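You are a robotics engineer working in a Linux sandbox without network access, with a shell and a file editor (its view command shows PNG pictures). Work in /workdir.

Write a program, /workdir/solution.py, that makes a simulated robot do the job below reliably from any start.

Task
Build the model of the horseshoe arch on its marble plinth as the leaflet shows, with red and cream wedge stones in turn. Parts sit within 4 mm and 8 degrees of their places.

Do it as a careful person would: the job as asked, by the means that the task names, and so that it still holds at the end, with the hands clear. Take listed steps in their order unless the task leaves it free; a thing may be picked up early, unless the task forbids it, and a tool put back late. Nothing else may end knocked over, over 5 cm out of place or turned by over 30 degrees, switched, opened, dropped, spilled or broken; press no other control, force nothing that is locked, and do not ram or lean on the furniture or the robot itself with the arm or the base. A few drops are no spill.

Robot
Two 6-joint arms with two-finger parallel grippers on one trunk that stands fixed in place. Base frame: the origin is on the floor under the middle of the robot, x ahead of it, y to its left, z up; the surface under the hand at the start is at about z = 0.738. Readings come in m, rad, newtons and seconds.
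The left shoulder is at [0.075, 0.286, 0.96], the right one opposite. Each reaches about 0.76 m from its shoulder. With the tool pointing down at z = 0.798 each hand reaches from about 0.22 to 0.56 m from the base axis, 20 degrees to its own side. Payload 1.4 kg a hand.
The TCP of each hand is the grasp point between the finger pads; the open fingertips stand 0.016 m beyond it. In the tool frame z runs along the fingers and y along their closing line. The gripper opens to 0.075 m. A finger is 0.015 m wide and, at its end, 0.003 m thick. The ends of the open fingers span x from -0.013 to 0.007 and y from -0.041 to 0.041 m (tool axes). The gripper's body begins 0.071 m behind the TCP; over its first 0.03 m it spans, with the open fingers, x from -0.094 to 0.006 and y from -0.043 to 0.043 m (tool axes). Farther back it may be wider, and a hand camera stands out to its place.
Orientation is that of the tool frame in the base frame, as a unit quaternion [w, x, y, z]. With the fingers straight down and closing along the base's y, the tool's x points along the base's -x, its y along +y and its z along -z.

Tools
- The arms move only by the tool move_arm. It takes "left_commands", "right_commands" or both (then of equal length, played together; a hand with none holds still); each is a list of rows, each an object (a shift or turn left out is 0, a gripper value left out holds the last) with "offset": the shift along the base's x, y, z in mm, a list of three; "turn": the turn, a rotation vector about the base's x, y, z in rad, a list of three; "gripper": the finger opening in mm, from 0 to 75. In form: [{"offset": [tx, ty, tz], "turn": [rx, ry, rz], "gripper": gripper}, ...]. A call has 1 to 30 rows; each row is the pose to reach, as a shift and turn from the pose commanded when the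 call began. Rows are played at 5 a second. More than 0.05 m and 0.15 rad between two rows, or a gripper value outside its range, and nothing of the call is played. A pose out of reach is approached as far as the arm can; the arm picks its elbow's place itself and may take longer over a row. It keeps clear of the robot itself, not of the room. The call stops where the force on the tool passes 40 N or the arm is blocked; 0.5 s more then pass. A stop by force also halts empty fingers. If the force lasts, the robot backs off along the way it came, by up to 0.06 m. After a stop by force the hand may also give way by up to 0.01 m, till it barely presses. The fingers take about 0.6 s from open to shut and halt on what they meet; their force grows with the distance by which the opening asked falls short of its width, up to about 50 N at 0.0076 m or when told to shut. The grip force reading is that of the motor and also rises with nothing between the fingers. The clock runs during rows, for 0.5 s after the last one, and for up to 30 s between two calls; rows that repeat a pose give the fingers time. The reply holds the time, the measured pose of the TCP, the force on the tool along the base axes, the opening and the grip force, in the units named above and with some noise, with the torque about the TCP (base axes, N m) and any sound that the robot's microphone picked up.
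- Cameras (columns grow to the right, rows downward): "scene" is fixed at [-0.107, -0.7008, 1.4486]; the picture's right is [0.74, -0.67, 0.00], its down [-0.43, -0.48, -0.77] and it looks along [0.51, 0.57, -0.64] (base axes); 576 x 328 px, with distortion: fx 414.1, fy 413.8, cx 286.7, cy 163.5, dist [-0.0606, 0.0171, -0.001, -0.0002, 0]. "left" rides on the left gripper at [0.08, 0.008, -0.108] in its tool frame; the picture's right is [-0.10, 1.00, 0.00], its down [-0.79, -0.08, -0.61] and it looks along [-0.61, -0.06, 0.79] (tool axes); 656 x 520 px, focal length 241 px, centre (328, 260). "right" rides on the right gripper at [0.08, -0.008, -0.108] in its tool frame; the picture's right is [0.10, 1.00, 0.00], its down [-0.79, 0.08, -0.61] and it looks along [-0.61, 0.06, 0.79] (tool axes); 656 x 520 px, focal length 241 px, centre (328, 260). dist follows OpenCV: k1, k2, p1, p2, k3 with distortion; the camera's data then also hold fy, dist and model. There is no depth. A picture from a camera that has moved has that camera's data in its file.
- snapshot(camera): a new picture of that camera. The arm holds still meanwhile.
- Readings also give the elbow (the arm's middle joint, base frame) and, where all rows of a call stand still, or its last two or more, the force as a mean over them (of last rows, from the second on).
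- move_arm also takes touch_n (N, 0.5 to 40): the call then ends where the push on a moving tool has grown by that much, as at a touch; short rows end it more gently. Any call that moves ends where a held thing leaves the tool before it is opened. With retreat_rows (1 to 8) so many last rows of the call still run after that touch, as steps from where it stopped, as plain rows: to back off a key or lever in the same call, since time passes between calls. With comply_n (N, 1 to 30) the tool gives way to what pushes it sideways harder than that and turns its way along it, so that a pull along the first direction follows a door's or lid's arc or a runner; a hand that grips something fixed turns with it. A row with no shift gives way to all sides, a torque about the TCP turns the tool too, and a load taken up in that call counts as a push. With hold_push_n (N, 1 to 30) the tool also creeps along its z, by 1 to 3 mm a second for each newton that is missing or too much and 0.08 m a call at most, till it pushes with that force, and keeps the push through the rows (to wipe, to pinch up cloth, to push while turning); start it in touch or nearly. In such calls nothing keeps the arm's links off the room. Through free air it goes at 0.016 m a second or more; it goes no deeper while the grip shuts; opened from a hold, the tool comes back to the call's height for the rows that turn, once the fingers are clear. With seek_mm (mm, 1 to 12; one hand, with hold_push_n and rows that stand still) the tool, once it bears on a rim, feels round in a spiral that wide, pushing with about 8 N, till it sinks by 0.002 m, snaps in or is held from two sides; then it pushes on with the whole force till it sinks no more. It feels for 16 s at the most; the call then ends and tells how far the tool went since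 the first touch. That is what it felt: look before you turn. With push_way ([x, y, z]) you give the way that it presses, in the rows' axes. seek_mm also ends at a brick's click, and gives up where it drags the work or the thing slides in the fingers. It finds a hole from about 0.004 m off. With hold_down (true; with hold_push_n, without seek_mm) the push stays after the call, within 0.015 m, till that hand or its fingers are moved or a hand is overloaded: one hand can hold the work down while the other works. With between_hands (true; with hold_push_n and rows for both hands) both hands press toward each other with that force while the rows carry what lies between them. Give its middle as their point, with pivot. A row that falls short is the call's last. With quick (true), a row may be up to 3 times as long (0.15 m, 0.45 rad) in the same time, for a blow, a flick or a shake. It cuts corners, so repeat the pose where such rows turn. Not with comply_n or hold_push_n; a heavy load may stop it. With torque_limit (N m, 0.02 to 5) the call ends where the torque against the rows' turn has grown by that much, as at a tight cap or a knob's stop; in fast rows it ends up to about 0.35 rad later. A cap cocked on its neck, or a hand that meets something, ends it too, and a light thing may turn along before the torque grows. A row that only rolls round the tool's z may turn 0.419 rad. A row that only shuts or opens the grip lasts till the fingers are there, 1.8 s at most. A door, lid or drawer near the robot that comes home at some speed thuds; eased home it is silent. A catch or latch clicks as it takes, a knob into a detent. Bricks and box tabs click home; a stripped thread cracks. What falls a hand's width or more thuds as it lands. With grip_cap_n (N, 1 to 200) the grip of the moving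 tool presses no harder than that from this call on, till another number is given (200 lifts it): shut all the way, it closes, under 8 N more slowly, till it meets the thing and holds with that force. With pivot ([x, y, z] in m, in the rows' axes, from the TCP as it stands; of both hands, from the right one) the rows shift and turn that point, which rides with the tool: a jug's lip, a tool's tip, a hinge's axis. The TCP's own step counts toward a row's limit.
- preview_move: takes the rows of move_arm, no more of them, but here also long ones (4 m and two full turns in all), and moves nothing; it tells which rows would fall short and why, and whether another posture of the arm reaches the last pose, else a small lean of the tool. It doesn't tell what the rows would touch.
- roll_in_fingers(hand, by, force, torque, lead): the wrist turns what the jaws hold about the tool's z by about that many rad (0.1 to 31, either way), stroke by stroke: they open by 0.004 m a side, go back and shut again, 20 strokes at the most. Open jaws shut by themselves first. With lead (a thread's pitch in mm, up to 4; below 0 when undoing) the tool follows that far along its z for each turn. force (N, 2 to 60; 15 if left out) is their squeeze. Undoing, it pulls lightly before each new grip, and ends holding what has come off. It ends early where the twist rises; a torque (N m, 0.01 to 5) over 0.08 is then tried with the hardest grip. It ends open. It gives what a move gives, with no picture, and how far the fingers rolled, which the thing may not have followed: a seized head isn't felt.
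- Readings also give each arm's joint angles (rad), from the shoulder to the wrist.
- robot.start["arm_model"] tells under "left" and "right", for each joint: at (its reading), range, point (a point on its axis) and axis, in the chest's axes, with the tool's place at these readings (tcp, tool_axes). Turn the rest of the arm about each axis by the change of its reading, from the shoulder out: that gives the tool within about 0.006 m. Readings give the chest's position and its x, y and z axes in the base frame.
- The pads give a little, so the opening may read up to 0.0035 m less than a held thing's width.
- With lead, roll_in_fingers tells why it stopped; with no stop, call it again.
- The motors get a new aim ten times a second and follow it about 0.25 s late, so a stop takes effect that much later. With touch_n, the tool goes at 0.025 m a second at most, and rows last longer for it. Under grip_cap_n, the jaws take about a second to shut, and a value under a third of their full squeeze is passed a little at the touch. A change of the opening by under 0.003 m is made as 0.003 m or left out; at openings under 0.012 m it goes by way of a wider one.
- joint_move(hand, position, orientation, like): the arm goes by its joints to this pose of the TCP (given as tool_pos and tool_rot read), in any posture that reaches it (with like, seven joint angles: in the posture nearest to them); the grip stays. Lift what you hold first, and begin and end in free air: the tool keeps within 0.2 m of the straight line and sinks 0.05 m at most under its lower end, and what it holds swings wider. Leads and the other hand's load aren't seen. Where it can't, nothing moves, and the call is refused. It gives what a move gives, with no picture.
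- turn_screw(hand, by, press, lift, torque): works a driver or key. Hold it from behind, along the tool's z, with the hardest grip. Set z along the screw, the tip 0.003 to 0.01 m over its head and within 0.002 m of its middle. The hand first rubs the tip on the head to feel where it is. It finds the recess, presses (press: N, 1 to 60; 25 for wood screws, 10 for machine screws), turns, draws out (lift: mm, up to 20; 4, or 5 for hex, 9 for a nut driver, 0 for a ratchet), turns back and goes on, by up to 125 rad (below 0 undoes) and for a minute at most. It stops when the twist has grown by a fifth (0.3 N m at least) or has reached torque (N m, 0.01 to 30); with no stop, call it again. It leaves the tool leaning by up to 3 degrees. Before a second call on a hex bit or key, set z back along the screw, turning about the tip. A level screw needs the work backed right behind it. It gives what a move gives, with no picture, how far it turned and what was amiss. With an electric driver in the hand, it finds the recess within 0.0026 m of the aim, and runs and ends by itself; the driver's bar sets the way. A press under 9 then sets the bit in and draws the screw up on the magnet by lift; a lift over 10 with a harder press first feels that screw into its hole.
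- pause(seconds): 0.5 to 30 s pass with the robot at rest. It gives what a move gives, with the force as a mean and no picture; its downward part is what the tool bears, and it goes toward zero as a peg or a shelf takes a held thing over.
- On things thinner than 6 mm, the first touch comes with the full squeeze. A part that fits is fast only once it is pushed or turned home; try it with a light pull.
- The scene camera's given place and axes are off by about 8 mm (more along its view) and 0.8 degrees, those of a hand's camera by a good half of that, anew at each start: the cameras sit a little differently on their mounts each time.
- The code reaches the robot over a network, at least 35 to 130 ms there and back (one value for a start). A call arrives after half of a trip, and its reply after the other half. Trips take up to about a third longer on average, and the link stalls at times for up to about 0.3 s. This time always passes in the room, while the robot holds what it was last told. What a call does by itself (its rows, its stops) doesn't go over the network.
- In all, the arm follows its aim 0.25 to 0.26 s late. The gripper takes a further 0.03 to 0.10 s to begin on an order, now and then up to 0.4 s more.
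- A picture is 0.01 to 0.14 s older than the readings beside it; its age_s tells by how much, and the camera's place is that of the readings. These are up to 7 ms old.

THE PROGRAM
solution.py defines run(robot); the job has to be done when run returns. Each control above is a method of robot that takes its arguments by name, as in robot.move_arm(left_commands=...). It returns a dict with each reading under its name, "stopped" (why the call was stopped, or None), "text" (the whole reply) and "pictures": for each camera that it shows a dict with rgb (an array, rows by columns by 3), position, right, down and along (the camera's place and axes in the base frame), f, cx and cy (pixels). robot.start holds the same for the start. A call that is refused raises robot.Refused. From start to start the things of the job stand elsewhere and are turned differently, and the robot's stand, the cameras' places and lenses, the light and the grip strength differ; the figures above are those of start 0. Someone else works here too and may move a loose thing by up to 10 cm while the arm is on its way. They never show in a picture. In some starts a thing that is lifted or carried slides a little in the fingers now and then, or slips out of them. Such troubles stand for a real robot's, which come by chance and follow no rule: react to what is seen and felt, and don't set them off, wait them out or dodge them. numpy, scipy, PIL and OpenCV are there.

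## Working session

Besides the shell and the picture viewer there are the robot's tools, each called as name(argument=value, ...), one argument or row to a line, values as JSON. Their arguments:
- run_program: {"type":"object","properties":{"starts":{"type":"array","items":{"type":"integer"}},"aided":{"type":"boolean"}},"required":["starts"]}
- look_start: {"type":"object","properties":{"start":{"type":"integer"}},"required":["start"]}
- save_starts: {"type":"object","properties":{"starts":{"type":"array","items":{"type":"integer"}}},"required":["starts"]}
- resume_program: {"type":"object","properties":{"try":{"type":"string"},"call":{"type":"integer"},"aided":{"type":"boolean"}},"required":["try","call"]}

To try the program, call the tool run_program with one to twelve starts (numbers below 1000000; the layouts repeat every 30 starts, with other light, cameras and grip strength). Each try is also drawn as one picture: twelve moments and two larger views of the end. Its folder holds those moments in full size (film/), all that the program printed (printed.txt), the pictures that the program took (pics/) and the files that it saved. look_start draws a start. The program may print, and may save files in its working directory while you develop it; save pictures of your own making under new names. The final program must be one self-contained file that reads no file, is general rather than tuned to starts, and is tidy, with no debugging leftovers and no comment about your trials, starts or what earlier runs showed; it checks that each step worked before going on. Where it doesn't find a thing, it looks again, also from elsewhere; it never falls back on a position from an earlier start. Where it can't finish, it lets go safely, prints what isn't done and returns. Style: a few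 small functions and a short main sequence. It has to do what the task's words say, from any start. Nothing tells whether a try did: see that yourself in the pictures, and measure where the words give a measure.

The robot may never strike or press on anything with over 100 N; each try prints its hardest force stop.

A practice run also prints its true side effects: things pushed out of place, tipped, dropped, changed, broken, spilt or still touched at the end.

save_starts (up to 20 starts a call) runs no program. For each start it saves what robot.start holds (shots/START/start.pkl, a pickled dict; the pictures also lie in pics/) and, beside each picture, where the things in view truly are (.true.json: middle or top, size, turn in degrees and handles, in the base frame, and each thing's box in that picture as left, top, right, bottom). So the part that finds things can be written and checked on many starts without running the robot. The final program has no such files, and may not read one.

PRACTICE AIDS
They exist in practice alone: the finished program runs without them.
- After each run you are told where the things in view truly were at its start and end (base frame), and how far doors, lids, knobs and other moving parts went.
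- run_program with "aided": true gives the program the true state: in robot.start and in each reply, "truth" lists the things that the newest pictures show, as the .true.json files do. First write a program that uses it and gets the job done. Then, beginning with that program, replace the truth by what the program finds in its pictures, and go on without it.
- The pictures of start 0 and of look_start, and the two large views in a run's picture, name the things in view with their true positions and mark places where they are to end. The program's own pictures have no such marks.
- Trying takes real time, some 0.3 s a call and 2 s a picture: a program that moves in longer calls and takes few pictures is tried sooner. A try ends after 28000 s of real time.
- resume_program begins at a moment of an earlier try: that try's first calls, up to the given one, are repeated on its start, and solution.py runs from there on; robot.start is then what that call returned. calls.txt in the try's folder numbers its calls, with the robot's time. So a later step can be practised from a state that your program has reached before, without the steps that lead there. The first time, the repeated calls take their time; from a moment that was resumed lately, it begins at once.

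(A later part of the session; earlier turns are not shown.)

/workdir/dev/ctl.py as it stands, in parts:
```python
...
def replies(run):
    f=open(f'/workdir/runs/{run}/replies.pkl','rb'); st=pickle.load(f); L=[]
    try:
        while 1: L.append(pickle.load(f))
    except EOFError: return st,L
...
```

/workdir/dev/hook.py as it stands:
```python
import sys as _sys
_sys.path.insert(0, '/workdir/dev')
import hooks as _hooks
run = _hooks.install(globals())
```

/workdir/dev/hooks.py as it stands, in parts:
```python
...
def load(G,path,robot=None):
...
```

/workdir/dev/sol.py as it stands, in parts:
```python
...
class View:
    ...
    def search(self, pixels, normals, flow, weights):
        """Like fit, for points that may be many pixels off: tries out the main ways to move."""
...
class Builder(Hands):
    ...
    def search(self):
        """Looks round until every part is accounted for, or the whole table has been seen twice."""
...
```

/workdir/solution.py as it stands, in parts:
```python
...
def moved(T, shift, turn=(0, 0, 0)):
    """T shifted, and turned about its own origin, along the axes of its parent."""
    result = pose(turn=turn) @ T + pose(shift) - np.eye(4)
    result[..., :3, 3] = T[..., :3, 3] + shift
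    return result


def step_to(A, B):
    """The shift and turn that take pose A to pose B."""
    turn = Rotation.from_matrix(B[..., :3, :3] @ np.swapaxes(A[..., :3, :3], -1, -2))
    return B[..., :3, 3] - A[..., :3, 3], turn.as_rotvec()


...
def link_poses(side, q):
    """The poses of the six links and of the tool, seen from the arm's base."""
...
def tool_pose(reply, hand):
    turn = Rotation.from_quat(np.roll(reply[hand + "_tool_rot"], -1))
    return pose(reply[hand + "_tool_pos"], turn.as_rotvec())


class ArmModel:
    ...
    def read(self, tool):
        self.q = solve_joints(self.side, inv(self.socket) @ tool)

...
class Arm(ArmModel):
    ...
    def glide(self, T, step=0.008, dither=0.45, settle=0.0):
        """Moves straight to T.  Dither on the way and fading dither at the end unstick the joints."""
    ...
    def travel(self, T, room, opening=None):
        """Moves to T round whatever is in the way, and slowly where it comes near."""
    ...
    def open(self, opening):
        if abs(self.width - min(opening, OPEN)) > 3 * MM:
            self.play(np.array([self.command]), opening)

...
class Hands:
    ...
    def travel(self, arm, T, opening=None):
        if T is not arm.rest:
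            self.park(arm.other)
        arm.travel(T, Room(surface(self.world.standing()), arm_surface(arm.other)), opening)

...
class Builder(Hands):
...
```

```bash
cd /workdir/dev; cat src/40_finding.py
```

```text
# ---------------------------------------------------------------- finding things

GOOD_MATCH, FAIR_MATCH = 0.57, 0.42
FACES = {PLINTH: (PLINTH_TOP * MM * Z / 2, 0 * Y), LEAFLET: ((-0.0217, 0, 0.1353), -np.pi / 3 * Y)}
ON_TABLE = np.array([1, 1, 0, 0, 0, 20])  # a doubt, in mm and mrad


def rim(kind, T, gap):
    """Points just inside and just outside the large face of the plinth or the leaflet."""
    plane = pose(*FACES[kind])
    a = np.arange(28) * 2 * np.pi / 28
    square = np.c_[np.cos(a), np.sin(a), 0 * a]
    square /= np.abs(square).max(1, keepdims=True)
    half = np.abs(apply(inv(plane), kind.shape.points)).max(0)
    return [apply(T @ plane, square * (half + step)) for step in (-gap, gap)]


def has_colour(view, redness, kind, T):
    """Whether a part's colour fits a map of redness, in which covered pixels are NaN."""
    inside = apply(T, 0.6 * kind.shape.skin[::4] + 0.4 * kind.shape.middle)
    redness = sample(redness, view.project(inside[None]), outside=np.nan)
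    agrees = redness > 0.46 if kind.colour == "red" else redness < 0.38
    return agrees.sum() > 0.4 * np.isfinite(redness).sum()


class Finder:
    """Looks in one picture for things that stand on the table and are not known yet."""

    def __init__(self, view, known):
        self.view, self.blinds, self.redness = view, [], view.redness.copy()
        sizes = np.array([norm(view.slopes[0] * c + view.slopes[1] * s, axis=2)
                          for c, s in np.float32(spins(Z, 8, np.pi)[:, :2, 0])])
        sizes = (sizes - np.roll(sizes, 4, 0)).clip(min=0) ** 2
        self.edges = np.array([[cv2.dilate(size / (size + 25), np.ones((width, width))) for size in sizes]
                               for width in (3, 7)])  # for small and for large outlines
        for shape, T in view.arm.blinds() + [(thing.kind.shape, thing.pose()) for thing in known]:
            self.cover(shape, T)

    def cover(self, shape, T):
        """Takes what a known shape hides out of the search."""
        self.blinds.append((shape, inv(T)))
        covered = np.zeros(self.redness.shape, np.uint8)
        for piece in shape.pieces:
            corners = np.int32(self.view.project(apply(T, piece)).clip(-9999, 9999))
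            cv2.fillConvexPoly(covered, cv2.convexHull(corners), 1)
        covered = cv2.dilate(covered, np.ones((5, 5))) > 0
        self.redness[covered], self.edges[..., covered] = np.nan, 0.3

    def redness_at(self, points):
        return sample(self.redness, self.view.project(points), outside=np.nan)

    def refine(self, kind, T, sigma, stages):
        """Fits a pose to the edges; gives the match, the pose and the share that is in sight."""
        middle = apply(T, kind.shape.middle)
        blinds = [(shape, back) for shape, back in self.blinds if shape.hides(
            apply(back, self.view.eye), apply(back, middle[None]), kind.shape.radius)[0]]
        twists = np.eye(6)
        twists[:3, 3:] = np.cross(middle, np.eye(3)).T
        for reaches in stages:
            pixels, normals, flow, share = self.view.outline(kind.shape, T, blinds, 140)
            if len(pixels) < 20:
                return 0, T, 0
            z, _, support = self.view.fit(pixels, normals, flow @ twists * sigma * 1e-3, 0.3, np.zeros(6), reaches)
            shift, turn = (z * sigma * 1e-3).reshape(2, 3)
            T = pose(middle + shift, turn) @ pose(-middle) @ T
        return match(normals, support) / kind.clearness, T, share

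    def large_thing(self, kind, poses, shifts, sigma):
        """The best fit of the plinth or the leaflet among the shifted poses, or None."""
        guesses = []
        for T in poses:
            inner, outer = (self.redness_at(p + shifts[:, None]) for p in rim(kind, T, 16 * MM))
            contrast = np.tanh((outer - inner).clip(min=0) / 0.2) * np.clip((0.45 - inner) / 0.15, 0, 1)
            scores = np.nan_to_num(contrast, nan=0.3).mean(1)
            guesses += [(scores[i], moved(T, shifts[i])) for i in np.argsort(-scores)[:2]]
        guesses.sort(key=lambda guess: -guess[0])
        fits = [self.refine(kind, T, sigma, [(8, 6, 4), (4, 3, 2), (2, 1, 1)]) for _, T in guesses[:10]]
        fits = [fit for fit in fits if fit[0] > GOOD_MATCH and fit[2] > (0.6 if kind is PLINTH else 0.4)]
        return max(fits, key=lambda fit: fit[0])[1] if fits else None

    def blobs(self, cells):
        """Colours and places of the spots that differ from the table; cells is a 2-D grid."""
        redness = np.where(self.view.within_range(cells), self.redness_at(cells), np.float32("nan"))
        disc = cv2.getStructuringElement(cv2.MORPH_ELLIPSE, (19, 19))
        table = cv2.morphologyEx(np.nan_to_num(redness), cv2.MORPH_CLOSE, disc)
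        table = cv2.morphologyEx(table, cv2.MORPH_OPEN, disc)
        spots = {"teal": redness < -0.17,
                 "pale": (redness < table - 0.07) & (redness < 0.36) & (table > 0.15),
                 "red": (redness > table + 0.06) & (redness > 0.48)}
        for colour, spot in spots.items():
            depth = cv2.GaussianBlur(cv2.distanceTransform(np.uint8(spot), cv2.DIST_L2, 5), (0, 0), 1)
            peaks = (depth > 1.2) & (depth == cv2.dilate(depth, np.ones((7, 7))))
            for i in np.argsort(-depth[peaks])[:20]:
                yield colour, cells[peaks][i]

    def slide(self, kind, T, edges):
        """Slides a pose over the table to where most edges agree with it."""
        pixels, normals, flow, _ = self.view.outline(kind.shape, T, [], 60)
        if len(pixels) < 20:
            return 0, T
        reach = max(0.03, kind.shape.radius * 0.9)
        shifts = grid(span(reach, reach / 10), span(reach, reach / 10), [0])
        u, v = np.rint(pixels[..., None] + flow[..., :3] @ shifts.T).astype(int).transpose(1, 0, 2)
        way = np.rint(np.arctan2(normals[:, 1], normals[:, 0]) * 8 / np.pi).astype(int)[:, None] % 8
        scores = edges.take(np.ravel_multi_index((way, v, u), edges.shape, "clip")).mean(0)
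        return scores.max(), moved(T, shifts[scores.argmax()])

    def looks_like(self, kind, T):
        """Whether the colour fits, and whether a cream stone's top is bright and has no bore."""
        if kind is CREAM:
            height = T[2, 3] - apply(T, kind.shape.corners)[:, 2].min()
            top = grid(span(7 * MM, MM), span(7 * MM, MM), [height]) + T[:3, 3]
            light = sample(self.view.light, self.view.project(top[None]))
            if light.min() < 0.6 * max(np.median(light), 1):
                return False
        return has_colour(self.view, self.redness, kind, T)

    def fits(self, kind, rest, place):
        """Fits of a part that lies in this way near the place, as (match, kind, pose, share in sight)."""
        ray = place - self.view.eye
        middle = place + ray * (apply(rest, kind.shape.middle)[2] - place[2]) / ray[2]
        large = int(kind.shape.radius * self.view.f / norm(ray) > 30)
        headings = spins(Z, 1 if kind.round and abs(rest[2, 2]) > 0.9 else 24)
        guesses = [self.slide(kind, T, self.edges[large]) for T in pose(middle * (1, 1, 0)) @ headings @ rest]
        for score, T in sorted(guesses, key=lambda guess: -guess[0])[:8]:
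            if score > 0.36:
                score, T, share = self.refine(kind, T, 8 * ON_TABLE, [(8, 6, 4)] * large + [(3, 2, 2), (1.5, 1, 1)])
                if self.looks_like(kind, T):
                    yield score * share ** 0.3 * (1 if rest is kind.rests[0] else 0.92), kind, T, share

    def part(self, place, lyings):
        """The best fit of the kinds in their resting poses; a fair fit gives the place for a second round."""
        best = (0, None, None, 0)
        for _ in range(2):
            fits = [fit for kind, rest in lyings for fit in self.fits(kind, rest, place)]
            best = max([best, *fits], key=lambda fit: fit[0])
            if best[0] < FAIR_MATCH:
                break
            place = apply(best[2], best[1].shape.middle)
        return best


class World:
    """The things on the table, kept up to date by every picture."""

    def __init__(self):
        self.belief = Belief()
        self.plinth = self.leaflet = self.cells = None
        self.parts, self.expected = [], dict(STOCK)
        self.ground, self.reserved = [], []  # where the table is known to be, and is to be kept free
        self.lost_at = []
        self.upset = False  # whether parts may lie otherwise than they were laid out

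    def things(self):
        return [thing for thing in (self.plinth, self.leaflet) if thing] + self.parts

    def standing(self):
        return [thing for thing in self.things() if thing.parent in (None, self.plinth)]

    def loose(self, kind=None):
        return [part for part in self.parts if not part.parent and kind in (None, part.kind)]

    def missing(self):
        return [kind for kind, count in self.expected.items()
                if sum(part.kind is kind and part.confirmed() for part in self.parts) < count]

    def forget(self, part):
        if part.confirmed():
            self.lost_at.append(part.middle())
        self.parts.remove(part)
        self.belief.release(part.slot)

    def lose(self, parts, why):
        for part in parts:
            self.forget(part)
        self.upset = True
        raise Setback(f"the {parts[0].kind.name} {why}")

    def hidden(self, point, eye):
        before = point + 0.025 * unit(eye - point)
        return any(thing.kind.shape.hides(apply(back, eye), apply(back, [before]), 0)[0]
                   for thing in self.standing() if norm(thing.middle() - point) > 0.07
                   for back in [inv(thing.pose())])

    def outlines(self, view, things, root):
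        """For each thing in sight: pixels, normals, flow for the whitened errors, and weights."""
        view.refresh()
        shapes = [(thing, thing.kind.shape, inv(thing.pose())) for thing in self.things()]
        hand = [(shape, inv(T)) for shape, T in view.arm.blinds()]
        camera, outlines = view.arm.camera.motion(), {}
        for thing in things:
            blinds = hand + [(shape, back) for other, shape, back in shapes if other is not thing]
            large = thing.kind.shape.radius > 0.06
            pixels, normals, flow, thing.share = view.outline(
                thing.kind.shape, thing.pose(), [] if thing.kind is OPEN_HAND else blinds, 220 if large else 90)
            if len(pixels) >= 15:
                weights = np.full(len(pixels), 0.08 if thing.kind is LEAFLET else 0.25)
                outlines[thing] = pixels, normals, flow @ ((thing.motion() - camera) @ root), weights
        return outlines

    def align(self, view, things):
        """Fits the things to the picture together, and learns from those that match."""
        before, root = self.belief.mean.copy(), self.belief.root()
        z = information = None
        for thing in things:
            thing.match = None
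        for reaches in ((3, 2, 1.5, 1), (1, 1)):
            outlines = self.outlines(view, things, root)
            if outlines and z is None:
                z = view.search(*map(np.concatenate, zip(*outlines.values())))
                self.belief.mean = before + root @ z
                outlines = self.outlines(view, things, root) if z.any() else outlines
            if not outlines:
                self.belief.mean = before
                return view.refresh()
            pixels, normals, flow, weights = map(np.concatenate, zip(*outlines.values()))
            z, information, support = view.fit(pixels - flow @ z, normals, flow, weights, z, reaches)
            self.belief.mean = before + root @ z
            for thing, (_, normals, _, _) in outlines.items():
                thing.match = match(normals, support[:len(normals)]) / thing.kind.clearness
                support = support[len(normals):]
            things = [thing for thing in outlines if thing.match > FAIR_MATCH]
            if view.arm.rough() and np.average([thing.match for thing in outlines],
                                               weights=[len(o[0]) for o in outlines.values()]) < 0.52:
                things = []
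        self.belief.cov = root @ np.linalg.solve(information, root.T)
        view.refresh()
        for thing in things:
            if thing.match > GOOD_MATCH and thing.share > 0.5:
                thing.seen_from.append(view.eye)

    def realign(self, view, thing, *doubts):
        """Fits a thing where it is believed to be or, if enough of it shows to fit clearly better, with a doubt."""
        before, fits = (self.belief.mean, self.belief.cov), []
        shares = (0.5 if thing.parent is view.arm else 0.25, 0.45, 1)
        for doubt, handicap, share in zip((0, *doubts), (0, 0.15, 0.25), shares):
            self.belief.mean, self.belief.cov = (array.copy() for array in before)
            self.belief.loosen(thing.slot, doubt)
            self.align(view, [thing])
            fits.append((max(thing.match or 0, FAIR_MATCH) - handicap, thing.match, self.belief.mean, self.belief.cov))
            if fits[-1][0] > 0.8 or thing.share < share:
                break
        _, thing.match, self.belief.mean, self.belief.cov = max(fits, key=lambda fit: fit[0])
        view.refresh()

    def find_plinth(self, view):
        """Finds the plinth at first, or again after it was moved; its x points to the robot's right."""
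        centre, reach = (self.plinth.middle(), (0.13, 0.13)) if self.plinth else ((0.52, 0), (0.22, 0.62))
        poses = pose((*centre[:2], TABLE), -np.pi * Z) @ spins(Z, 30, np.pi)
        shifts = grid(span(reach[0], 0.012), span(reach[1], 0.012), [0])
        rough = view.arm.rough()
        sigma = 20 * ON_TABLE + rough * np.array([0, 0, 15, 50, 50, 0])
        others = [thing for thing in self.things() if self.plinth not in (thing, thing.parent)]
        T = Finder(view, [] if rough else others).large_thing(PLINTH, poses, shifts, sigma)
        if T is None or self.plinth and rough:
            return
        if self.plinth and T[:3, 0] @ self.plinth.pose()[:3, 0] < 0:
            T = T @ PLINTH.likes[1]
        ray = T[:3, 3] - view.eye
        level = pose(view.eye + ray * (TABLE - view.eye[2]) / ray[2], np.arctan2(T[1, 0], T[0, 0]) * Z)
        if self.plinth:
            self.plinth.attach(None, level, 3 * ON_TABLE)
        else:
            self.plinth = Thing(self.belief, PLINTH, level, (40, 40, 0, 0, 0, 100))
            ahead, across = span(0.4, 0.004), span(0.76, 0.004)
            self.cells = level[:3, 3] + grid(ahead, across, [0.014]).reshape(len(ahead), -1, 3)
        self.align(view, [self.plinth])

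    def find_leaflet(self, view):
        poses = pose(self.plinth.pose()[:3, 3] + 0.27 * X, np.outer(span(0.42, 0.06), Z))
        shifts = grid(span(0.16, 0.012), span(0.36, 0.012), [0])
        T = Finder(view, self.things()).large_thing(
            LEAFLET, poses, shifts, np.array([20, 20, 1, 4, 4, 100]))
        if T is not None:
            level = pose((*T[:2, 3], TABLE), np.arctan2(T[1, 0], T[0, 0]) * Z)
            self.leaflet = self.leaflet or Thing(self.belief, LEAFLET, level, 0)
            self.leaflet.attach(None, level, (5, 5, 0.5, 2, 2, 20))
            self.align(view, [self.leaflet])

    def find_parts(self, view, doubted):
        """Tells anew what the doubted parts are, and adds the parts that were not known."""
        finder = Finder(view, [thing for thing in self.things() if thing not in doubted])
        blobs = list(finder.blobs(self.cells))
        for part in doubted:
            if all(norm((place - part.middle())[:2]) > part.kind.shape.radius for _, place in blobs) \
                    or not part.confirmed():
                if part.match < FAIR_MATCH:
                    self.forget(part)
        for colour, place in blobs:
            self.identify(finder, place, [(kind, rest) for kind in STOCK if kind.colour == colour
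                                          for rest in (kind.rests if self.upset else kind.rests[:1])])

    def find_on_plinth(self, view):
        """Looks for lost parts that have fallen onto the plinth."""
        finder = Finder(view, self.parts)
        places = apply(self.plinth.pose(), grid(span(0.1, 0.05), (-0.022, 0.022), [0.036]))
        for place in places[view.within_range(places, 0.8)]:
            self.identify(finder, place, [(kind, moved(rest, PLINTH_TOP * MM * Z))
                                          for kind in self.missing() for rest in kind.rests])

    def identify(self, finder, place, lyings):
        """Adds the part that lies at the place in one of these ways, if there is one."""
        if np.isfinite(finder.redness_at(place[None, None])) and len(self.belief.free) > 1:
            score, kind, T, share = finder.part(place, lyings)
            if score > GOOD_MATCH and share > 0.7:
                part = self.enter(kind, T, score)
                part.judged_from = norm(place - finder.view.eye)
                self.align(finder.view, [part])
                finder.cover(part.kind.shape, part.pose())

    def enter(self, kind, T, score):
        """Notes a part that was found, unless what was thought to be there fits as well."""
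        there = [old for old in self.loose() if norm((old.middle() - apply(T, kind.shape.middle))[:2]) < 0.022]
        for old in there:
            if (old.match or 0) > score - 0.03:
                return old
            if old.kind is kind and kind.offset(old.pose(), T)[1] < 0.15:
                old.attach(None, moved(old.pose(), (T - old.pose())[:3, 3]), 3 * ON_TABLE)
                return old
        part = Thing(self.belief, kind, T, 6 * ON_TABLE)
        for old in there:
            part.seen_from += old.seen_from
            self.forget(old)
        self.parts.append(part)
        return part

    def observe(self, arm, picture):
        """Brings everything that stands on the table up to date with a new picture."""
        arm.note_picture(picture)
        view = View(picture, arm)
        if arm.width > OPEN - 0.5 * MM and len(arm.outline.seen_from) < 6:
            self.align(view, [arm.outline])
        for thing in self.standing():
            self.belief.loosen(thing.slot, 0.06 * thing.seat.doubts[0] if thing.seat else (0.05, 0.05, 0, 0, 0, 0.4))
        self.align(view, self.standing())
        if self.plinth and self.plinth.amiss() and not arm.rough():
            self.realign(view, self.plinth, 5 * ON_TABLE)
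        if not self.plinth or self.plinth.share > 0.25 and (self.plinth.match or 0) < 0.5:
            self.find_plinth(view)
        if not self.plinth or arm.rough():
            return view
        if not self.leaflet or self.leaflet.amiss():
            self.find_leaflet(view)
        doubted = [part for part in self.loose()
                   if part.match is not None and part.share > 0.8 and view.within_range(part.middle(), 0.85)
                   and (part.match < FAIR_MATCH or norm(part.middle() - view.eye) < 0.65 * part.judged_from)]
        if self.upset and self.missing():
            self.find_on_plinth(view)
            doubted = [part for part in doubted if part in self.parts]
        if doubted or self.missing():
            self.find_parts(view, doubted)
        return view
```

```bash
cd /workdir/dev; cat hooks.py; cat cfg.json; cat ed.py; cat build.py; cat lg.sh; ls ../runs | tail -15
```

```text
"""dev only: logging, overlays, checkpoints"""
import os,time,pickle,traceback,json,io,types,sys
import numpy as np, cv2
from numpy.linalg import norm,inv
np.set_printoptions(precision=1,suppress=True,linewidth=200)

def named(G):
    d={k:v for k,v in G.items() if isinstance(v,type) and v.__module__==G['__name__'] or isinstance(v,(G['Kind'],G['Shape']))}
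    for k,v in list(d.items()):
        if isinstance(v,G['Kind']): d[k+'.shape']=v.shape
    return d
def dump(G,obj,path,robot):
    ids={id(v):k for k,v in named(G).items()}; ids[id(robot)]='robot'
    ids.update({id(s):f'seat{i}' for i,s in enumerate(obj.seats)})
    class P(pickle.Pickler):
        def persistent_id(self,o): return ids.get(id(o))
    with open(path,'wb') as f: P(f).dump(obj)
def load(G,path,robot=None):
    d=named(G); d['robot']=robot
    d.update({f'seat{i}':s for i,s in enumerate(s for st in G['building_steps']() for s in st)})
    class U(pickle.Unpickler):
        def persistent_load(self,k): return d[k]
    b=U(open(path,'rb')).load()
    for f in b.world.things()+[x for a in b.arms for x in (a.base,a.camera,a.outline)]:
        if not hasattr(f,'hinge'): f.hinge=G['pose'](f.pivot); f.local=inv(f.hinge)@f.local
    for a in b.arms:
        for k,v in dict(world=b.world,borne=[],unsure=0,failures=[]).items(): a.__dict__.setdefault(k,v)
    for k,v in dict(unchecked=False).items(): b.__dict__.setdefault(k,v)
    return b
def short(kind): return kind.name.replace('column ','').split()[0]
def overlay(G,world,view,rgb,scale=2):
    im=cv2.resize(np.ascontiguousarray(rgb[...,::-1]),None,fx=scale,fy=scale,interpolation=cv2.INTER_CUBIC)
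    shapes=[(t,t.kind.shape,inv(t.pose())) for t in world.things()]
    hand=[(s,inv(T)) for s,T in view.arm.blinds()]
    for t in world.things():
        px=view.outline(t.kind.shape,t.pose(),hand+[(s,b) for o,s,b in shapes if o is not t],300)[0]
        c=(0,255,0) if (t.match or 0)>G['GOOD_MATCH'] else (0,255,255) if (t.match or 0)>G['FAIR_MATCH'] else (255,0,255)
        for u,v in (px+.5)*scale-.5: cv2.circle(im,(int(round(u*4)),int(round(v*4))),2,c,-1,cv2.LINE_AA,2)
        if len(px): cv2.putText(im,f"{short(t.kind)[:3]}{int(100*(t.match or 0))}",tuple(int(x) for x in px[px[:,1].argmin()]*scale-(20,6)),0,.4,c)
    return im

class Proxy:
    def __init__(self,robot):
        self.r=robot; self.start=robot.start; self.Refused=robot.Refused; self.n=0; self.pics=0; self.t=robot.start['time']; self.last=None; self.truth={}
        self.rec=open('replies.pkl','wb'); pickle.dump(robot.start,self.rec)
    def __getattr__(self,name):
        def call(**kw):
            self.n+=1
            r=getattr(self.r,name)(**kw); self.last=r; self.t=r.get('time',self.t)
            if r.get('pictures'): self.pics+=1
            if r.get('truth'): self.truth=r['truth']
            pickle.dump((self.n,name,kw,{k:({c:{a:b for a,b in p.items() if a!='rgb'} for c,p in v.items()} if k=='pictures' else v) for k,v in r.items()}),self.rec); self.rec.flush()
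            return r
        return call

def install(G):
    B=G['Builder']; real=G['run']; S=types.SimpleNamespace(robot=None,depth=0,t0=time.time(),b=None)
    cfg=json.load(open('/workdir/dev/cfg.json'))
    def log(*a):
        with open('log.txt','a') as f: print(f"{S.robot.n:4d} {S.robot.t:5.0f} {time.process_time():4.0f} "+' '*S.depth,*a,file=f)
    G['log']=log
    def show(a):
        if isinstance(a,G['Station']): return f"St({short(a.kind)} {(a.pose[:3,3]*1e3).round()}{' wide' if a.wide else ''})"
        if isinstance(a,G['Thing']): return f"{short(a.kind)}{(a.middle()[:2]*1e3).round()}"
        if isinstance(a,G['Seat']): return f"seat{S.b.seats.index(a)}"
        if isinstance(a,G['ArmModel']): return a.hand
        if isinstance(a,np.ndarray) and a.size>16 or isinstance(a,list) and len(a)>6: return '.'
        if isinstance(a,np.ndarray): return str(((a[:3,3] if a.ndim==2 else a)*1e3).round())
        if isinstance(a,(list,tuple)): return '['+' '.join(map(show,a))+']'
        if isinstance(a,(float,np.floating)): return f'{a:.4g}'
        if isinstance(a,(int,str,bool,np.integer,np.bool_,type(None))): return str(a)
        return '.'
    def trace(owner,name,extra=None):
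        f=owner[name] if isinstance(owner,dict) else getattr(owner,name,None)
        if f is None: return
        def g(*a,**k):
            log(name,*[show(x) for x in a if show(x)!='.'],extra(*a) if extra else ''); S.depth+=1
            try:
                r=f(*a,**k)
                if r is not None and show(r)!='.': log('->',show(r))
                return r
            except G['Setback'] as e:
                if not getattr(e,'logged',0): log('!! SETBACK',e); e.logged=1
                raise
            finally: S.depth-=1
        if isinstance(owner,dict): owner[name]=g
        else: setattr(owner,name,g)
    def grasp(b,st,ch,*_):
        arm,g,w=st.hold(ch); T=st.pose@g
        return f"{arm.hand} tilt {np.degrees(np.arccos(-T[2,2])):.0f} grip {G['apply'](g,G['PINCH'])*1e3} w{w*1e3:.0f} cost {st.costs.min(2).ravel()[ch]:.1f} q {np.degrees(arm.joints_for(T)).round()}"
    for n in cfg.get('trace',[]): trace(B,n,grasp if n in('pick','place') else None)
    for n in ('plan_transfer','plan_stand','blockers'): trace(G,n)
    for n in ('forget','find_plinth'): trace(G['World'],n)
    look=B.look
    def look2(self,arm,*a,**k):
        v=look(self,arm,*a,**k); w=self.world; sh,tu=G['step_to'](arm.goal,arm.pose())
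        near=sorted([t for t in w.parts if t.match is not None],key=lambda t:norm(t.middle()-arm.pose()[:3,3]))[:2]
        low=[t for t in w.things() if t.match is not None and t.match<G['FAIR_MATCH'] and t.share>.5]
        f=lambda t:f"{short(t.kind)[:3]} {t.match:.2f}/{t.share:.1f}"
        log(f"pic{S.robot.pics} {arm.hand[0]} off {sh*1e3} {(tu*1e3).round()} w{arm.width*1e3:.1f} n{len(w.parts)}",*[f(t) for t in ([w.plinth] if w.plinth and w.plinth.match else [])+near],'LOW' if low else '',*[show(t) for t in low],
            f"load {w.belief.mean[arm.load.slot]*1e3}" if arm.load else '')
        if cfg.get('overlay',1):
            os.makedirs('ov',exist_ok=True); cv2.imwrite(f'ov/{S.robot.pics:03d}.jpg',overlay(G,w,v,S.robot.last['pictures'][arm.hand]['rgb']),[1,88])
        return v
    B.look=look2
    insp=B.inspect
    def insp2(self,parts,*a):
        insp(self,parts,*a)
        log('  arch',*[f"s{self.seats.index(p.seat)}{((p.relative()-p.seat.local)[:3,3]*1e3)}{np.degrees(p.kind.offset(p.relative(),p.seat.local)[1]):.0f}m{100*(p.match or 0):.0f}".replace(' ',',').replace(',,',',').replace('[,','[') for p in parts])
    B.inspect=insp2
    adv=B.advance
    def adv2(self):
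        S.b=self; os.makedirs('state',exist_ok=True); dump(G,self,f'state/{S.robot.n}.pkl',S.robot); log('== advance')
        done=sum(p.seat is not None for p in self.world.parts)
        if done>=cfg.get('stop_after',99) or os.path.exists('/workdir/STOP') or os.path.exists('STOP') or S.robot.t>cfg.get('max_time',6000): raise KeyboardInterrupt
        return adv(self)
    B.advance=adv2
    init=B.__init__
    def init2(self,robot):
        if cfg.get('state') and robot.start['time']>0:
            self.__dict__.update(load(G,cfg['state'],robot).__dict__); robot.n=int(os.path.basename(cfg['state'])[:-4])
            for a in self.arms: a.__dict__.setdefault('failures',[])
            self.__dict__.setdefault('pushes',0); self.__dict__.setdefault('next_stand',None)
            if cfg.get('patch'): exec(cfg['patch'],G,{'self':self})
        else: init(self,robot)
        S.b=self
    B.__init__=init2
    def run(robot):
        S.robot=Proxy(robot); cv2.setNumThreads(1)
        said=[]; G['print']=lambda *a:(said.append(' '.join(map(str,a))),log('PRINT',*a))
        try: real(S.robot)
        except KeyboardInterrupt: said.append('stopped by dev')
        except Exception: log(traceback.format_exc()); said.append(traceback.format_exc()[-500:])
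        for i,s in enumerate(S.b.seats):
            p=S.b.part_in(s)
            if p: log('END seat',i,short(p.kind),(G['apply'](p.relative(),p.kind.shape.middle)-G['apply'](s.local,p.kind.shape.middle))*1e3,np.degrees(p.kind.offset(p.relative(),s.local)[1]).round(1))
        print(f"{len(said)-1} setbacks; calls {S.robot.n} pics {S.robot.pics} cpu {time.process_time():.0f} MB {__import__('resource').getrusage(0).ru_maxrss>>10} real {time.time()-S.t0:.0f};",said[-1] if said else '')
    return run
{"max_time":4500,"trace":["survey","look_at","inspect","pick","place","advance_to","push_home","set_aside","make_room","pull_rod","draw_plinth_near","fetch_shut_in"]}
import glob
def F(n): return glob.glob(f'/workdir/dev/src/{n}_*.py')[0] if isinstance(n,int) else n
def sub(p,a,b):
    p=F(p); s=open(p).read(); assert s.count(a)==1,(p,a,s.count(a)); open(p,'w').write(s.replace(a,b))
def between(p,a,b,new):
    p=F(p); s=open(p).read(); assert s.count(a)==1,(a,s.count(a)); i=s.index(a); j=s.index(b,i+1) if b else len(s); open(p,'w').write(s[:i]+new+s[j:])
"""joins dev/src into dev/sol.py; with an argument also writes solution.py (final: plain; else with the dev hook)"""
import glob,sys
s=''.join(open(f).read() for f in sorted(glob.glob('/workdir/dev/src/*.py'))).rstrip()+'\n'
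open('/workdir/dev/sol.py','w').write(s)
if len(sys.argv)>1:
    open('/workdir/solution.py','w').write(s if sys.argv[1]=='final' else s+'\n\n'+open('/workdir/dev/hook.py').read())
#!/bin/bash
# lg.sh RUN from to [width] [grep -v pattern]
awk -v a=$2 -v b=$3 '$1>=a && $1<=b {$2="";$3="";print}' /workdir/runs/$1/log.txt | grep -vE "${5:-== advance|-> True|plan_transfer|END seat}" | sed -E 's/ +/ /g; s/\[ /[/g; s/\. / /g; s/\.\]/]/g' | cut -c1-${4:-140}
019_start71
019_start72
020_start0
021_start73
021_start74
021_start75
021_start76
021_start77
021_start78
021_start79
021_start80
021_start81
021_start82
021_start83
021_start84
```

```bash
cd /workdir/dev; export OMP_NUM_THREADS=1; cat oor.py; python oor.py 021 | cut -c1-330 | head -30
```

```text
from ctl import *
import glob,re,collections
for d in sorted(glob.glob(f'/workdir/runs/{sys.argv[1]}_*')):
    run=d.split('/')[-1]; st,L=replies(run); out=collections.defaultdict(list)
    for n,name,kw,r in L:
        for l in r['text'].split('\n'):
            if 'out of reach' in l or 'short by' in l:
                h=l.split()[0]
                for why,a,b in re.findall(r"row \d+: ([^;]*); short by ([\d.]+) m and ([\d.]+) rad",l)[:1]:
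                    out[why].append(f"{n}{h[0]}:{float(a)*1e3:.0f}/{float(b):.2f}")
    for k,v in out.items(): print(run,k,len(v),*v[:12])
021_start80 the arm would meet the robot's body 6 27l:9/0.04 30l:7/0.00 32l:4/0.02 34l:3/0.02 36l:3/0.02 38l:4/0.00
021_start83 the arm would meet the robot's body 1 140l:5/0.02
021_start83 joint 4 at its end (1 is at the shoulder) 2 149l:10/0.07 150l:19/0.02
```

```bash
cd /workdir/dev; cat sc.py; cat st.py; cat ts.py; cat tt.py; cat rp.py
```

```text
"""sc.py PREFIX: last true offsets per seat and the setbacks"""
from ts import *
import glob,re
for d in sorted(glob.glob(f'/workdir/runs/{sys.argv[1]}_*')):
    run=d.split('/')[-1]; last={}
    for n,O,T,P in track(run): last.update(O)
    w=sorted(last,key=lambda i:-norm(last[i][0]))[:2]
    print(run[4:],len(last),*[f"s{i}:{norm(last[i][0]):.1f}" for i in w],'yaw %.0f'%max([abs(last[i][2]) for i in last if i>5]+[0]),end=' | ')
    prev=None
    for l in open(d+'/log.txt'):
        if 'PRINT Setback' in l:
            t=l.split('Setback: ')[1].strip().replace('the ','').replace(' wedge stone','')[:45]
            print(l.split()[0] if t==prev else f"; {t} {l.split()[0]}",end=' '); prev=t
    print()
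"""load a checkpoint: from st import *; b=state(run,n)"""
from ctl import *
import sol,hooks,glob,json,time
G=vars(sol)
def state(run,n=None):
    if n is None: n=max(int(f.split('/')[-1][:-4]) for f in glob.glob(f'/workdir/runs/{run}/state/*.pkl'))
    b=hooks.load(G,f'/workdir/runs/{run}/state/{n}.pkl')
    for a in b.arms: a.__dict__.setdefault('failures',[])
    return b
def pictures(run):
    st,L=replies(run); out={}; w={h:st[h+'_width'] for h in SIDES}
    files=[f for f in sorted(glob.glob(f'/workdir/runs/{run}/pics/*.png'),key=lambda f:int(f.split('/')[-1].split('_')[0])) if not f.split('/')[-1].startswith('000')]
    files=files[-sum(l[1]=='snapshot' for l in L):]
    for n,name,kw,r in L:
        if name=='snapshot':
            h=kw['camera']; out[len(out)+1]=(h,r['pictures'][h],files[len(out)],w[h])
        else: w={h:r[h+'_width'] for h in SIDES}
    return out
def see(b,P,i,out=None):
    h,p,f,w=P[i]; p=dict(p,rgb=cv2.imread(f)[...,::-1]); arm=b.arms[h=='right']; arm.width=w
    v=b.world.observe(arm,p)
    if out: cv2.imwrite('/workdir/tmp/m.png',hooks.overlay(G,b.world,v,p['rgb']))
    return v
def calls(run):
    """call number of each picture"""
    return {i+1:l[0] for i,l in enumerate(l for l in replies(run)[1] if l[1]=='snapshot')}
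def checkpoints(run): return sorted(int(f.split('/')[-1][:-4]) for f in glob.glob(f'/workdir/runs/{run}/state/*.pkl'))
"""ts.py RUN [from to]: true offsets of parts from their seats, printed when they change"""
from ctl import *
SE=[s for st in building_steps() for s in st]
MID=[apply(s.local,s.kind.shape.middle) for s in SE]
MID[8]=np.array([0,0,.1843])
def offsets(T,P):
    out={}
    for t in T:
        c=apply(inv(P),t['centre'])
        for i,s in enumerate(SE):
            if t['name']==s.kind.name and norm(c-MID[i])<.015: out[i]=(c-MID[i])*1e3,t['tilt']-abs(np.degrees(np.arccos(s.local[2,2]))),(t['yaw']-np.degrees(np.arctan2(P[1,0],P[0,0]))+90)%180-90
    return out
def track(run):
    st,L=replies(run); P=None
    for n,name,kw,r in [(0,'snapshot',0,st)]+L:
        T=r.get('truth') or []; T=T['things'] if isinstance(T,dict) else T
        for t in T:
            if t['name'].startswith('marble'): P=pose(np.array(t['centre'])-.08*Z,np.radians(t['yaw']-180*(t['yaw']>0))*Z)
        if name=='snapshot' and P is not None: yield n,offsets(T,P),T,P
if __name__=='__main__':
    a,b=map(int,sys.argv[2:4]) if len(sys.argv)>2 else (0,9999); last={}
    for n,O,T,P in track(sys.argv[1]):
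        ch=[i for i in O if i>=6 and (i not in last or norm(O[i][0]-last[i][0])>1.6 or abs(O[i][2]-last[i][2])>1.5)]
        for i in ch: last[i]=O[i]
        if ch and a<=n<=b: print(f'@{n}',*[f"s{i}({O[i][0][0]:.0f},{O[i][0][1]:.0f},{O[i][0][2]:.0f})t{O[i][1]:.0f}y{O[i][2]:.0f}".replace('-0','0').replace('t0','').replace('y0','') for i in sorted(ch)],end=' ')
    print()
"""tt.py RUN name from to: truth of things with that name when it changes"""
from ts import *
seen=[]
for n,O,T,P in track(sys.argv[1]):
    for t in T:
        if sys.argv[2] in t['name'] and all(norm(np.array(t['centre'])-s)>.003 for s in seen):
            seen.append(np.array(t['centre']))
            if int(sys.argv[3])<=n<=int(sys.argv[4]): print(n,t['centre'],'tilt',t['tilt'],'yaw',t['yaw'],'local',(apply(inv(P),t['centre'])*1e3).round())
"""rp.py RUN from to: per call: rows, commanded shift, reached shift, force, width"""
from ctl import *
import sys
run,a,b=sys.argv[1],int(sys.argv[2]),int(sys.argv[3])
st,L=replies(run); last=st
np.set_printoptions(precision=0,suppress=True,linewidth=200)
for n,name,kw,r in L:
    if name!='move_arm': continue
    h='left' if 'left_commands' in kw else 'right'; rows=kw[h+'_commands']
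    if a<=n<=b:
        I=lambda v:np.rint(v).astype(int)
        print(n,h[0],len(rows),'cmd',I(rows[-1]['offset']),'got',I((np.array(r[h+'_tool_pos'])-last[h+'_tool_pos'])*1e3),'at',I(np.array(r[h+'_tool_pos'])*1e3),'F',I(r[h+'_force']),'w%.1f'%(r[h+'_width']*1e3),(r['stopped'] or '')[:200],[l for l in r['text'].split('\n') if 'sound' in l or 'hear' in l] or '')
    last=r
```

```bash
cd /workdir/dev; export OMP_NUM_THREADS=1; cat > t1.py <<'E'
from ctl import *
for run,ns in (('021_start80',(27,)),('021_start83',(140,149,150))):
    st,L=replies(run)
    for n,name,kw,r in L:
        if n in ns:
            h='left' if 'left_commands' in kw else 'right'
            print(run,n,len(kw[h+'_commands']),r['stopped'],[k for k in r if 'left' not in k and 'right' not in k]); print('\n'.join(l[:500] for l in r['text'].split('\n')[:4]))
E
python t1.py; ./lg.sh 021_start83 136 156 170
```

```text
021_start80 27 3 None ['stopped', 'text', 'time', 'chest position', 'chest axes', 'truth', 'pictures']
time: 77.5
left_tool_pos: [0.2876, -0.1109, 0.8201]
left_tool_rot: [0.007, 0.972, 0.133, 0.193]
left_force: [-1.6, 6.9, 0.7]
021_start83 140 20 None ['stopped', 'text', 'time', 'chest position', 'chest axes', 'truth', 'pictures']
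time: 322.9
left_tool_pos: [0.2331, 0.3923, 0.7933]
left_tool_rot: [-0.119, 0.849, -0.491, -0.158]
left_force: [0.8, 0.5, 0.9]
021_start83 149 30 None ['stopped', 'text', 'time', 'chest position', 'chest axes', 'truth', 'pictures']
time: 342.3
left_tool_pos: [0.3004, 0.4655, 1.1536]
left_tool_rot: [0.282, 0.362, 0.884, 0.091]
left_force: [2.8, -0.2, 2.0]
021_start83 150 10 None ['stopped', 'text', 'time', 'chest position', 'chest axes', 'truth', 'pictures']
time: 343.2
left_tool_pos: [0.3001, 0.4646, 1.1575]
left_tool_rot: [0.284, 0.364, 0.882, 0.094]
left_force: [-0.6, -0.9, -0.8]
136 pic53 l off [-1.4 -0.5 -4.6] [3 9 0] w55.1 n18 mar 0.66/0.7 cap 0.85/0.9 sha 0.55/0.5
136 inspect []
136 arch
136 -> [[St(capital [222 392 738]) St(capital [449 -21 846])] [56]]
136 pick St(capital [222 392 738]) 56 left tilt 24 grip [-0 0 15] w41 cost 1.6 q [-21 10 154 18 112 99]
138 pic54 l off [0.8 -1.1 1.2] [-3 -0 2] w55.1 n18 cap 0.73/1.0 tym 0.67/0.4
141 pic55 l off [0.9 0.1 35.1] [5 1 -1] w55.1 n18 cap 0.75/1.0 tym 0.65/0.4
143 pic56 l off [0.6 0.1 32.7] [7 7 1] w55.1 n18 cap 0.75/1.0 tym 0.64/0.3
145 pic57 l off [0.5 -0.1 32.4] [4 10 -1] w55.1 n18 cap 0.73/1.0 tym 0.66/0.4
147 pic58 l off [0.9 -0.6 32.2] [4 12 0] w55.1 n18 cap 0.76/1.0 tym 0.68/0.4
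148 !! SETBACK the hand does not get to its place
148 PRINT Setback: the hand does not get to its place
148 -> [[St(capital [222 393 738]) St(capital [449 -21 846])] [56]]
148 pick St(capital [222 393 738]) 56 left tilt 24 grip [0 -0 15] w41 cost 1.7 q [-42 7 157 12 65 -88]
150 !! SETBACK the arm fell short
150 PRINT Setback: the arm fell short
150 -> [[St(capital [222 393 738]) St(capital [449 -21 846])] [56]]
150 pick St(capital [222 393 738]) 56 left tilt 24 grip [0 0 15] w41 cost 1.8 q [-22 3 162 2 111 64]
152 pic59 l off [-0.1 -0.2 6.1] [7 14 -0] w55.1 n18 cap 0.76/1.0 tym 0.90/0.7
155 pic60 l off [-0.7 -0.7 5.2] [7 14 1] w55.1 n18 cap 0.74/1.0 red 0.73/0.2
```

```bash
cd /workdir/dev; export OMP_NUM_THREADS=1; cat > t1.py <<'E'
from ctl import *
for run,ns in (('021_start80',(27,30)),('021_start83',(140,149,150))):
    st,L=replies(run)
    for n,name,kw,r in L:
        if n in ns:
            h='left' if 'left_commands' in kw else 'right'
            print(run,n,len(kw[h+'_commands']),r['stopped']); print('\n'.join(l[:700] for l in r['text'].split('\n') if 'reach' in l or 'short' in l))
E
python t1.py; python oor.py 019 | cut -c1-250; python oor.py 01[5-8] | cut -c1-250
```

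```text
021_start80 27 3 None
left hand out of reach, approached as far as the arm can: row 2 (row 2: the arm would meet the robot's body; short by 0.009 m and 0.035 rad)
021_start80 30 20 None
left hand out of reach, approached as far as the arm can: row 1 (row 1: the arm would meet the robot's body; short by 0.007 m and 0.0 rad)
021_start83 140 20 None
left hand out of reach, approached as far as the arm can: row 2 (row 2: the arm would meet the robot's body; short by 0.005 m and 0.017 rad)
021_start83 149 30 None
left hand out of reach, approached as far as the arm can: row 24 (row 24: joint 4 at its end (1 is at the shoulder); short by 0.01 m and 0.07 rad)
021_start83 150 10 None
left hand out of reach, approached as far as the arm can: row 1 (row 1: joint 4 at its end (1 is at the shoulder); short by 0.019 m and 0.017 rad)
019_start61 the arm would meet the robot's body 1 217l:6/0.00
019_start61 joint 4 at its end (1 is at the shoulder) 2 224l:24/0.10 225l:4/0.00Traceback (most recent call last):
  File "/workdir/dev/oor.py", line 4, in <module>
    run=d.split('/')[-1]; st,L=replies(run); out=collections.defaultdict(list)
                               ~~~~~~~^^^^^
  File "/workdir/dev/ctl.py", line 5, in replies
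    f=open(f'/workdir/runs/{run}/replies.pkl','rb'); st=pickle.load(f); L=[]
FileNotFoundError: [Errno 2] No such file or directory: '/workdir/runs/016_start0/replies.pkl'
```

```bash
cd /workdir/dev; export OMP_NUM_THREADS=1; cat hook.py; grep -l joint_move *.py ../tmp/*.py 2>/dev/null | head; grep -l joint_move ../runs/*/calls.txt | head; python build.py x; cat >> ../solution.py <<'E'

def run(robot):
    import json; json.load(open('/workdir/dev/cfg.json'))
    b = Builder(robot)
    np.set_printoptions(precision=1, suppress=True)
    for arm in b.arms:
        def miss(tag):
            T = arm.socket @ link_poses(arm.side, arm.q)[-1]
            s, t = step_to(arm.command, T); print(arm.hand, tag, s * 1e3, t * 1e3)
        def sync():
            r0 = robot.pause(seconds=0.5)
            quat = np.roll(Rotation.from_matrix(arm.command[:3, :3]).as_quat(), 1)
            try:
                r = robot.joint_move(hand=arm.hand, position=arm.command[:3, 3].tolist(), orientation=quat.tolist(), like=r0[arm.hand + '_joint angles'])
                arm.read(tool_pose(r, arm.hand)); print('dt', r['time'] - r0['time'], r['stopped'], r['text'].split('\n')[-1][:200])
            except robot.Refused as e: print('refused', e)
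        b.travel(arm, arm.rest)
        arm.glide(arm.goal, settle=1); miss('settled')
        for d in ([0.008, 0, 0], [0, -0.006, 0.01], [0, 0, 0]):
            arm.command = moved(arm.command, np.array(d), 3 * np.array(d))
            arm.glide(arm.goal, settle=1); miss('spoilt')
            sync(); miss('after joint_move')
            arm.glide(arm.goal, settle=1); miss('settled')
E
```

```text
import sys as _sys
_sys.path.insert(0, '/workdir/dev')
import hooks as _hooks
run = _hooks.install(globals())
../runs/020_start0/calls.txt
```

run_program(
  starts=[0],
  aided=true,
)

```text
start 0: the program ran to its end; ended at 65 s after 28 calls; force stops 0; side effects: none; picture: runs/022_start0/film.png
truly, at the start (base frame, m): marble plinth middle [0.475, -0.041, 0.818], turned 88.0 degrees; column foot middle [0.228, 0.153, 0.746], turned -4.0 degrees; column shaft middle [0.297, -0.111, 0.773], turned -164.0 degrees; column capital middle [0.319, 0.173, 0.75], turned 177.0 degrees; springer block middle [0.588, 0.163, 0.756], turned 98.0 degrees; column foot middle [0.558, -0.441, 0.746], turned -87.0 degrees; column shaft middle [0.418, -0.517, 0.773], turned -31.0 degrees; column capital middle [0.407, -0.227, 0.75], turned -112.0 degrees; springer block middle [0.375, -0.37, 0.756], turned -90.0 degrees; tympanum panel middle [0.506, 0.279, 0.782], turned 20.0 degrees; red wedge stone middle [0.243, 0.079, 0.751], turned -70.0 degrees; cream wedge stone middle [0.338, -0.203, 0.751], turned -78.0 degrees; red wedge stone middle [0.481, 0.166, 0.751], turned -64.0 degrees; cream wedge stone middle [0.337, -0.277, 0.751], turned -79.0 degrees; red wedge stone middle [0.361, -0.052, 0.751], turned -58.0 degrees; cream wedge stone middle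 [0.387, 0.066, 0.751], turned -92.0 degrees
truly, at the end (base frame, m): marble plinth middle [0.475, -0.041, 0.818], turned 88.0 degrees; column foot middle [0.228, 0.153, 0.746], turned -4.0 degrees; column shaft middle [0.297, -0.111, 0.773], turned -164.0 degrees; column capital middle [0.319, 0.173, 0.75], turned 177.0 degrees; springer block middle [0.588, 0.163, 0.756], turned 98.0 degrees; column foot middle [0.558, -0.441, 0.746], turned -87.0 degrees; column shaft middle [0.418, -0.517, 0.773], turned -31.0 degrees; column capital middle [0.407, -0.227, 0.75], turned -112.0 degrees; springer block middle [0.375, -0.37, 0.756], turned -90.0 degrees; tympanum panel middle [0.506, 0.279, 0.782], turned 20.0 degrees; red wedge stone middle [0.243, 0.079, 0.751], turned -70.0 degrees; cream wedge stone middle [0.338, -0.203, 0.751], turned -78.0 degrees; red wedge stone middle [0.481, 0.166, 0.751], turned -64.0 degrees; cream wedge stone middle [0.337, -0.277, 0.751], turned -79.0 degrees; red wedge stone middle [0.361, -0.052, 0.751], turned -58.0 degrees; cream wedge stone middle [0.387, 0.066, 0.751], turned -92.0 degrees
left settled [-0.2 -1.  -0.4] [-3.8  1.9  0.1]
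left spoilt [-8.3 -0.3  0. ] [-26.2   1.    0.5]
dt 0.8000000000000007 None chest axes: [[1.0, 0.0, 0.0], [0.0, 1.0, 0.0], [0.0, 0.0, 1.0]]
left after joint_move [-0.3  0.2 -0.1] [-6.2  3.  -4.4]
left settled [-0.  -0.3 -0.3] [ 0.9  2.1 -1.4]
left spoilt [  0.1   6.2 -10.4] [ -3.2  20.  -32.4]
dt 0.8000000000000007 None chest axes: [[1.0, 0.0, 0.0], [0.0, 1.0, 0.0], [0.0, 0.0, 1.0]]
left after joint_move [-0.1  1.1 -1.6] [ 1.9  5.2 -5.5]
left settled [-0.1 -0.1  0.2] [-1.2  0.8  2.9]
left spoilt [-0.  -0.5 -0.5] [0.7 2.  0.4]
dt 0.6999999999999993 None chest axes: [[1.0, 0.0, 0.0], [0.0, 1.0, 0.0], [0.0, 0.0, 1.0]]
left after joint_move [-0.  -0.5 -0.5] [0.7 2.  0.4]
left settled [ 0.4 -0.  -1.2] [-1.2  0.8  2.9]
right settled [-1.   0.3 -0.1] [ 2.1  2.5 -3. ]
right spoilt [-8.7  0.  -0.8] [-22.6   0.2   1.1]
dt 0.7999999999999972 None chest axes: [[1.0, 0.0, 0.0], [0.0, 1.0, 0.0], [0.0, 0.0, 1.0]]
right after joint_move [-1.5 -0.2 -1. ] [-5.3  2.3  1.1]
right settled [-0.2 -0.3 -0.2] [-0.7  2.  -0.4]
right spoilt [-0.1  6.1 -9.7] [  1.7  21.7 -29.9]
dt 0.7999999999999972 None chest axes: [[1.0, 0.0, 0.0], [0.0, 1.0, 0.0], [0.0, 0.0, 1.0]]
right after joint_move [ 0.1  0.1 -0.1] [-6.7  2.6 -6.2]
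right settled [ 0.6 -0.4 -0.2] [-1.8  0.4  1.5]
right spoilt [ 0.1  0.  -0.3] [ 2.   2.8 -0.3]
dt 0.7000000000000028 None chest axes: [[1.0, 0.0, 0.0], [0.0, 1.0, 0.0], [0.0, 0.0, 1.0]]
right after joint_move [ 0.1  0.  -0.3] [ 2.   2.8 -0.3]
right settled [-0.4  0.1 -0.1] [ 1.9  2.6 -1.2]
```

```bash
cd /workdir/dev; export OMP_NUM_THREADS=1; cat > t1.py <<'E'
import glob,re
for d in sorted(glob.glob('/workdir/runs/021_*')+glob.glob('/workdir/runs/019_*')):
    out=[]
    for l in open(d+'/log.txt'):
        m=re.search(r'(pick|place) St\((\w+) \[(.*?)\].* q \[(.*?)\]',l)
        if m:
            q=[float(x) for x in m[4].split()]; z=float(m[3].split()[2])
            if q[2]<46: out.append(f"{m[1][:2]}{'S' if z>757 else ''}-{m[2][:3]}{q[2]:.0f}")
    print(d[-11:],*out)
E
python t1.py
```

```text
019_start60
019_start61
019_start62 pl-foo45
019_start63 pi-foo39
019_start64
019_start66 pi-spr42
019_start67
019_start68 plS-red39
019_start69
019_start70 pi-foo38 pi-foo43 pi-red42
019_start71
019_start72
021_start73
021_start74
021_start75
021_start76
021_start77 pi-foo38
021_start78 pi-spr38 pi-cre45
021_start79
021_start80
021_start81 pi-spr39 pi-red45
021_start82
021_start83 pi-red40 pi-red33 pi-red39
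021_start84 pi-red35
```

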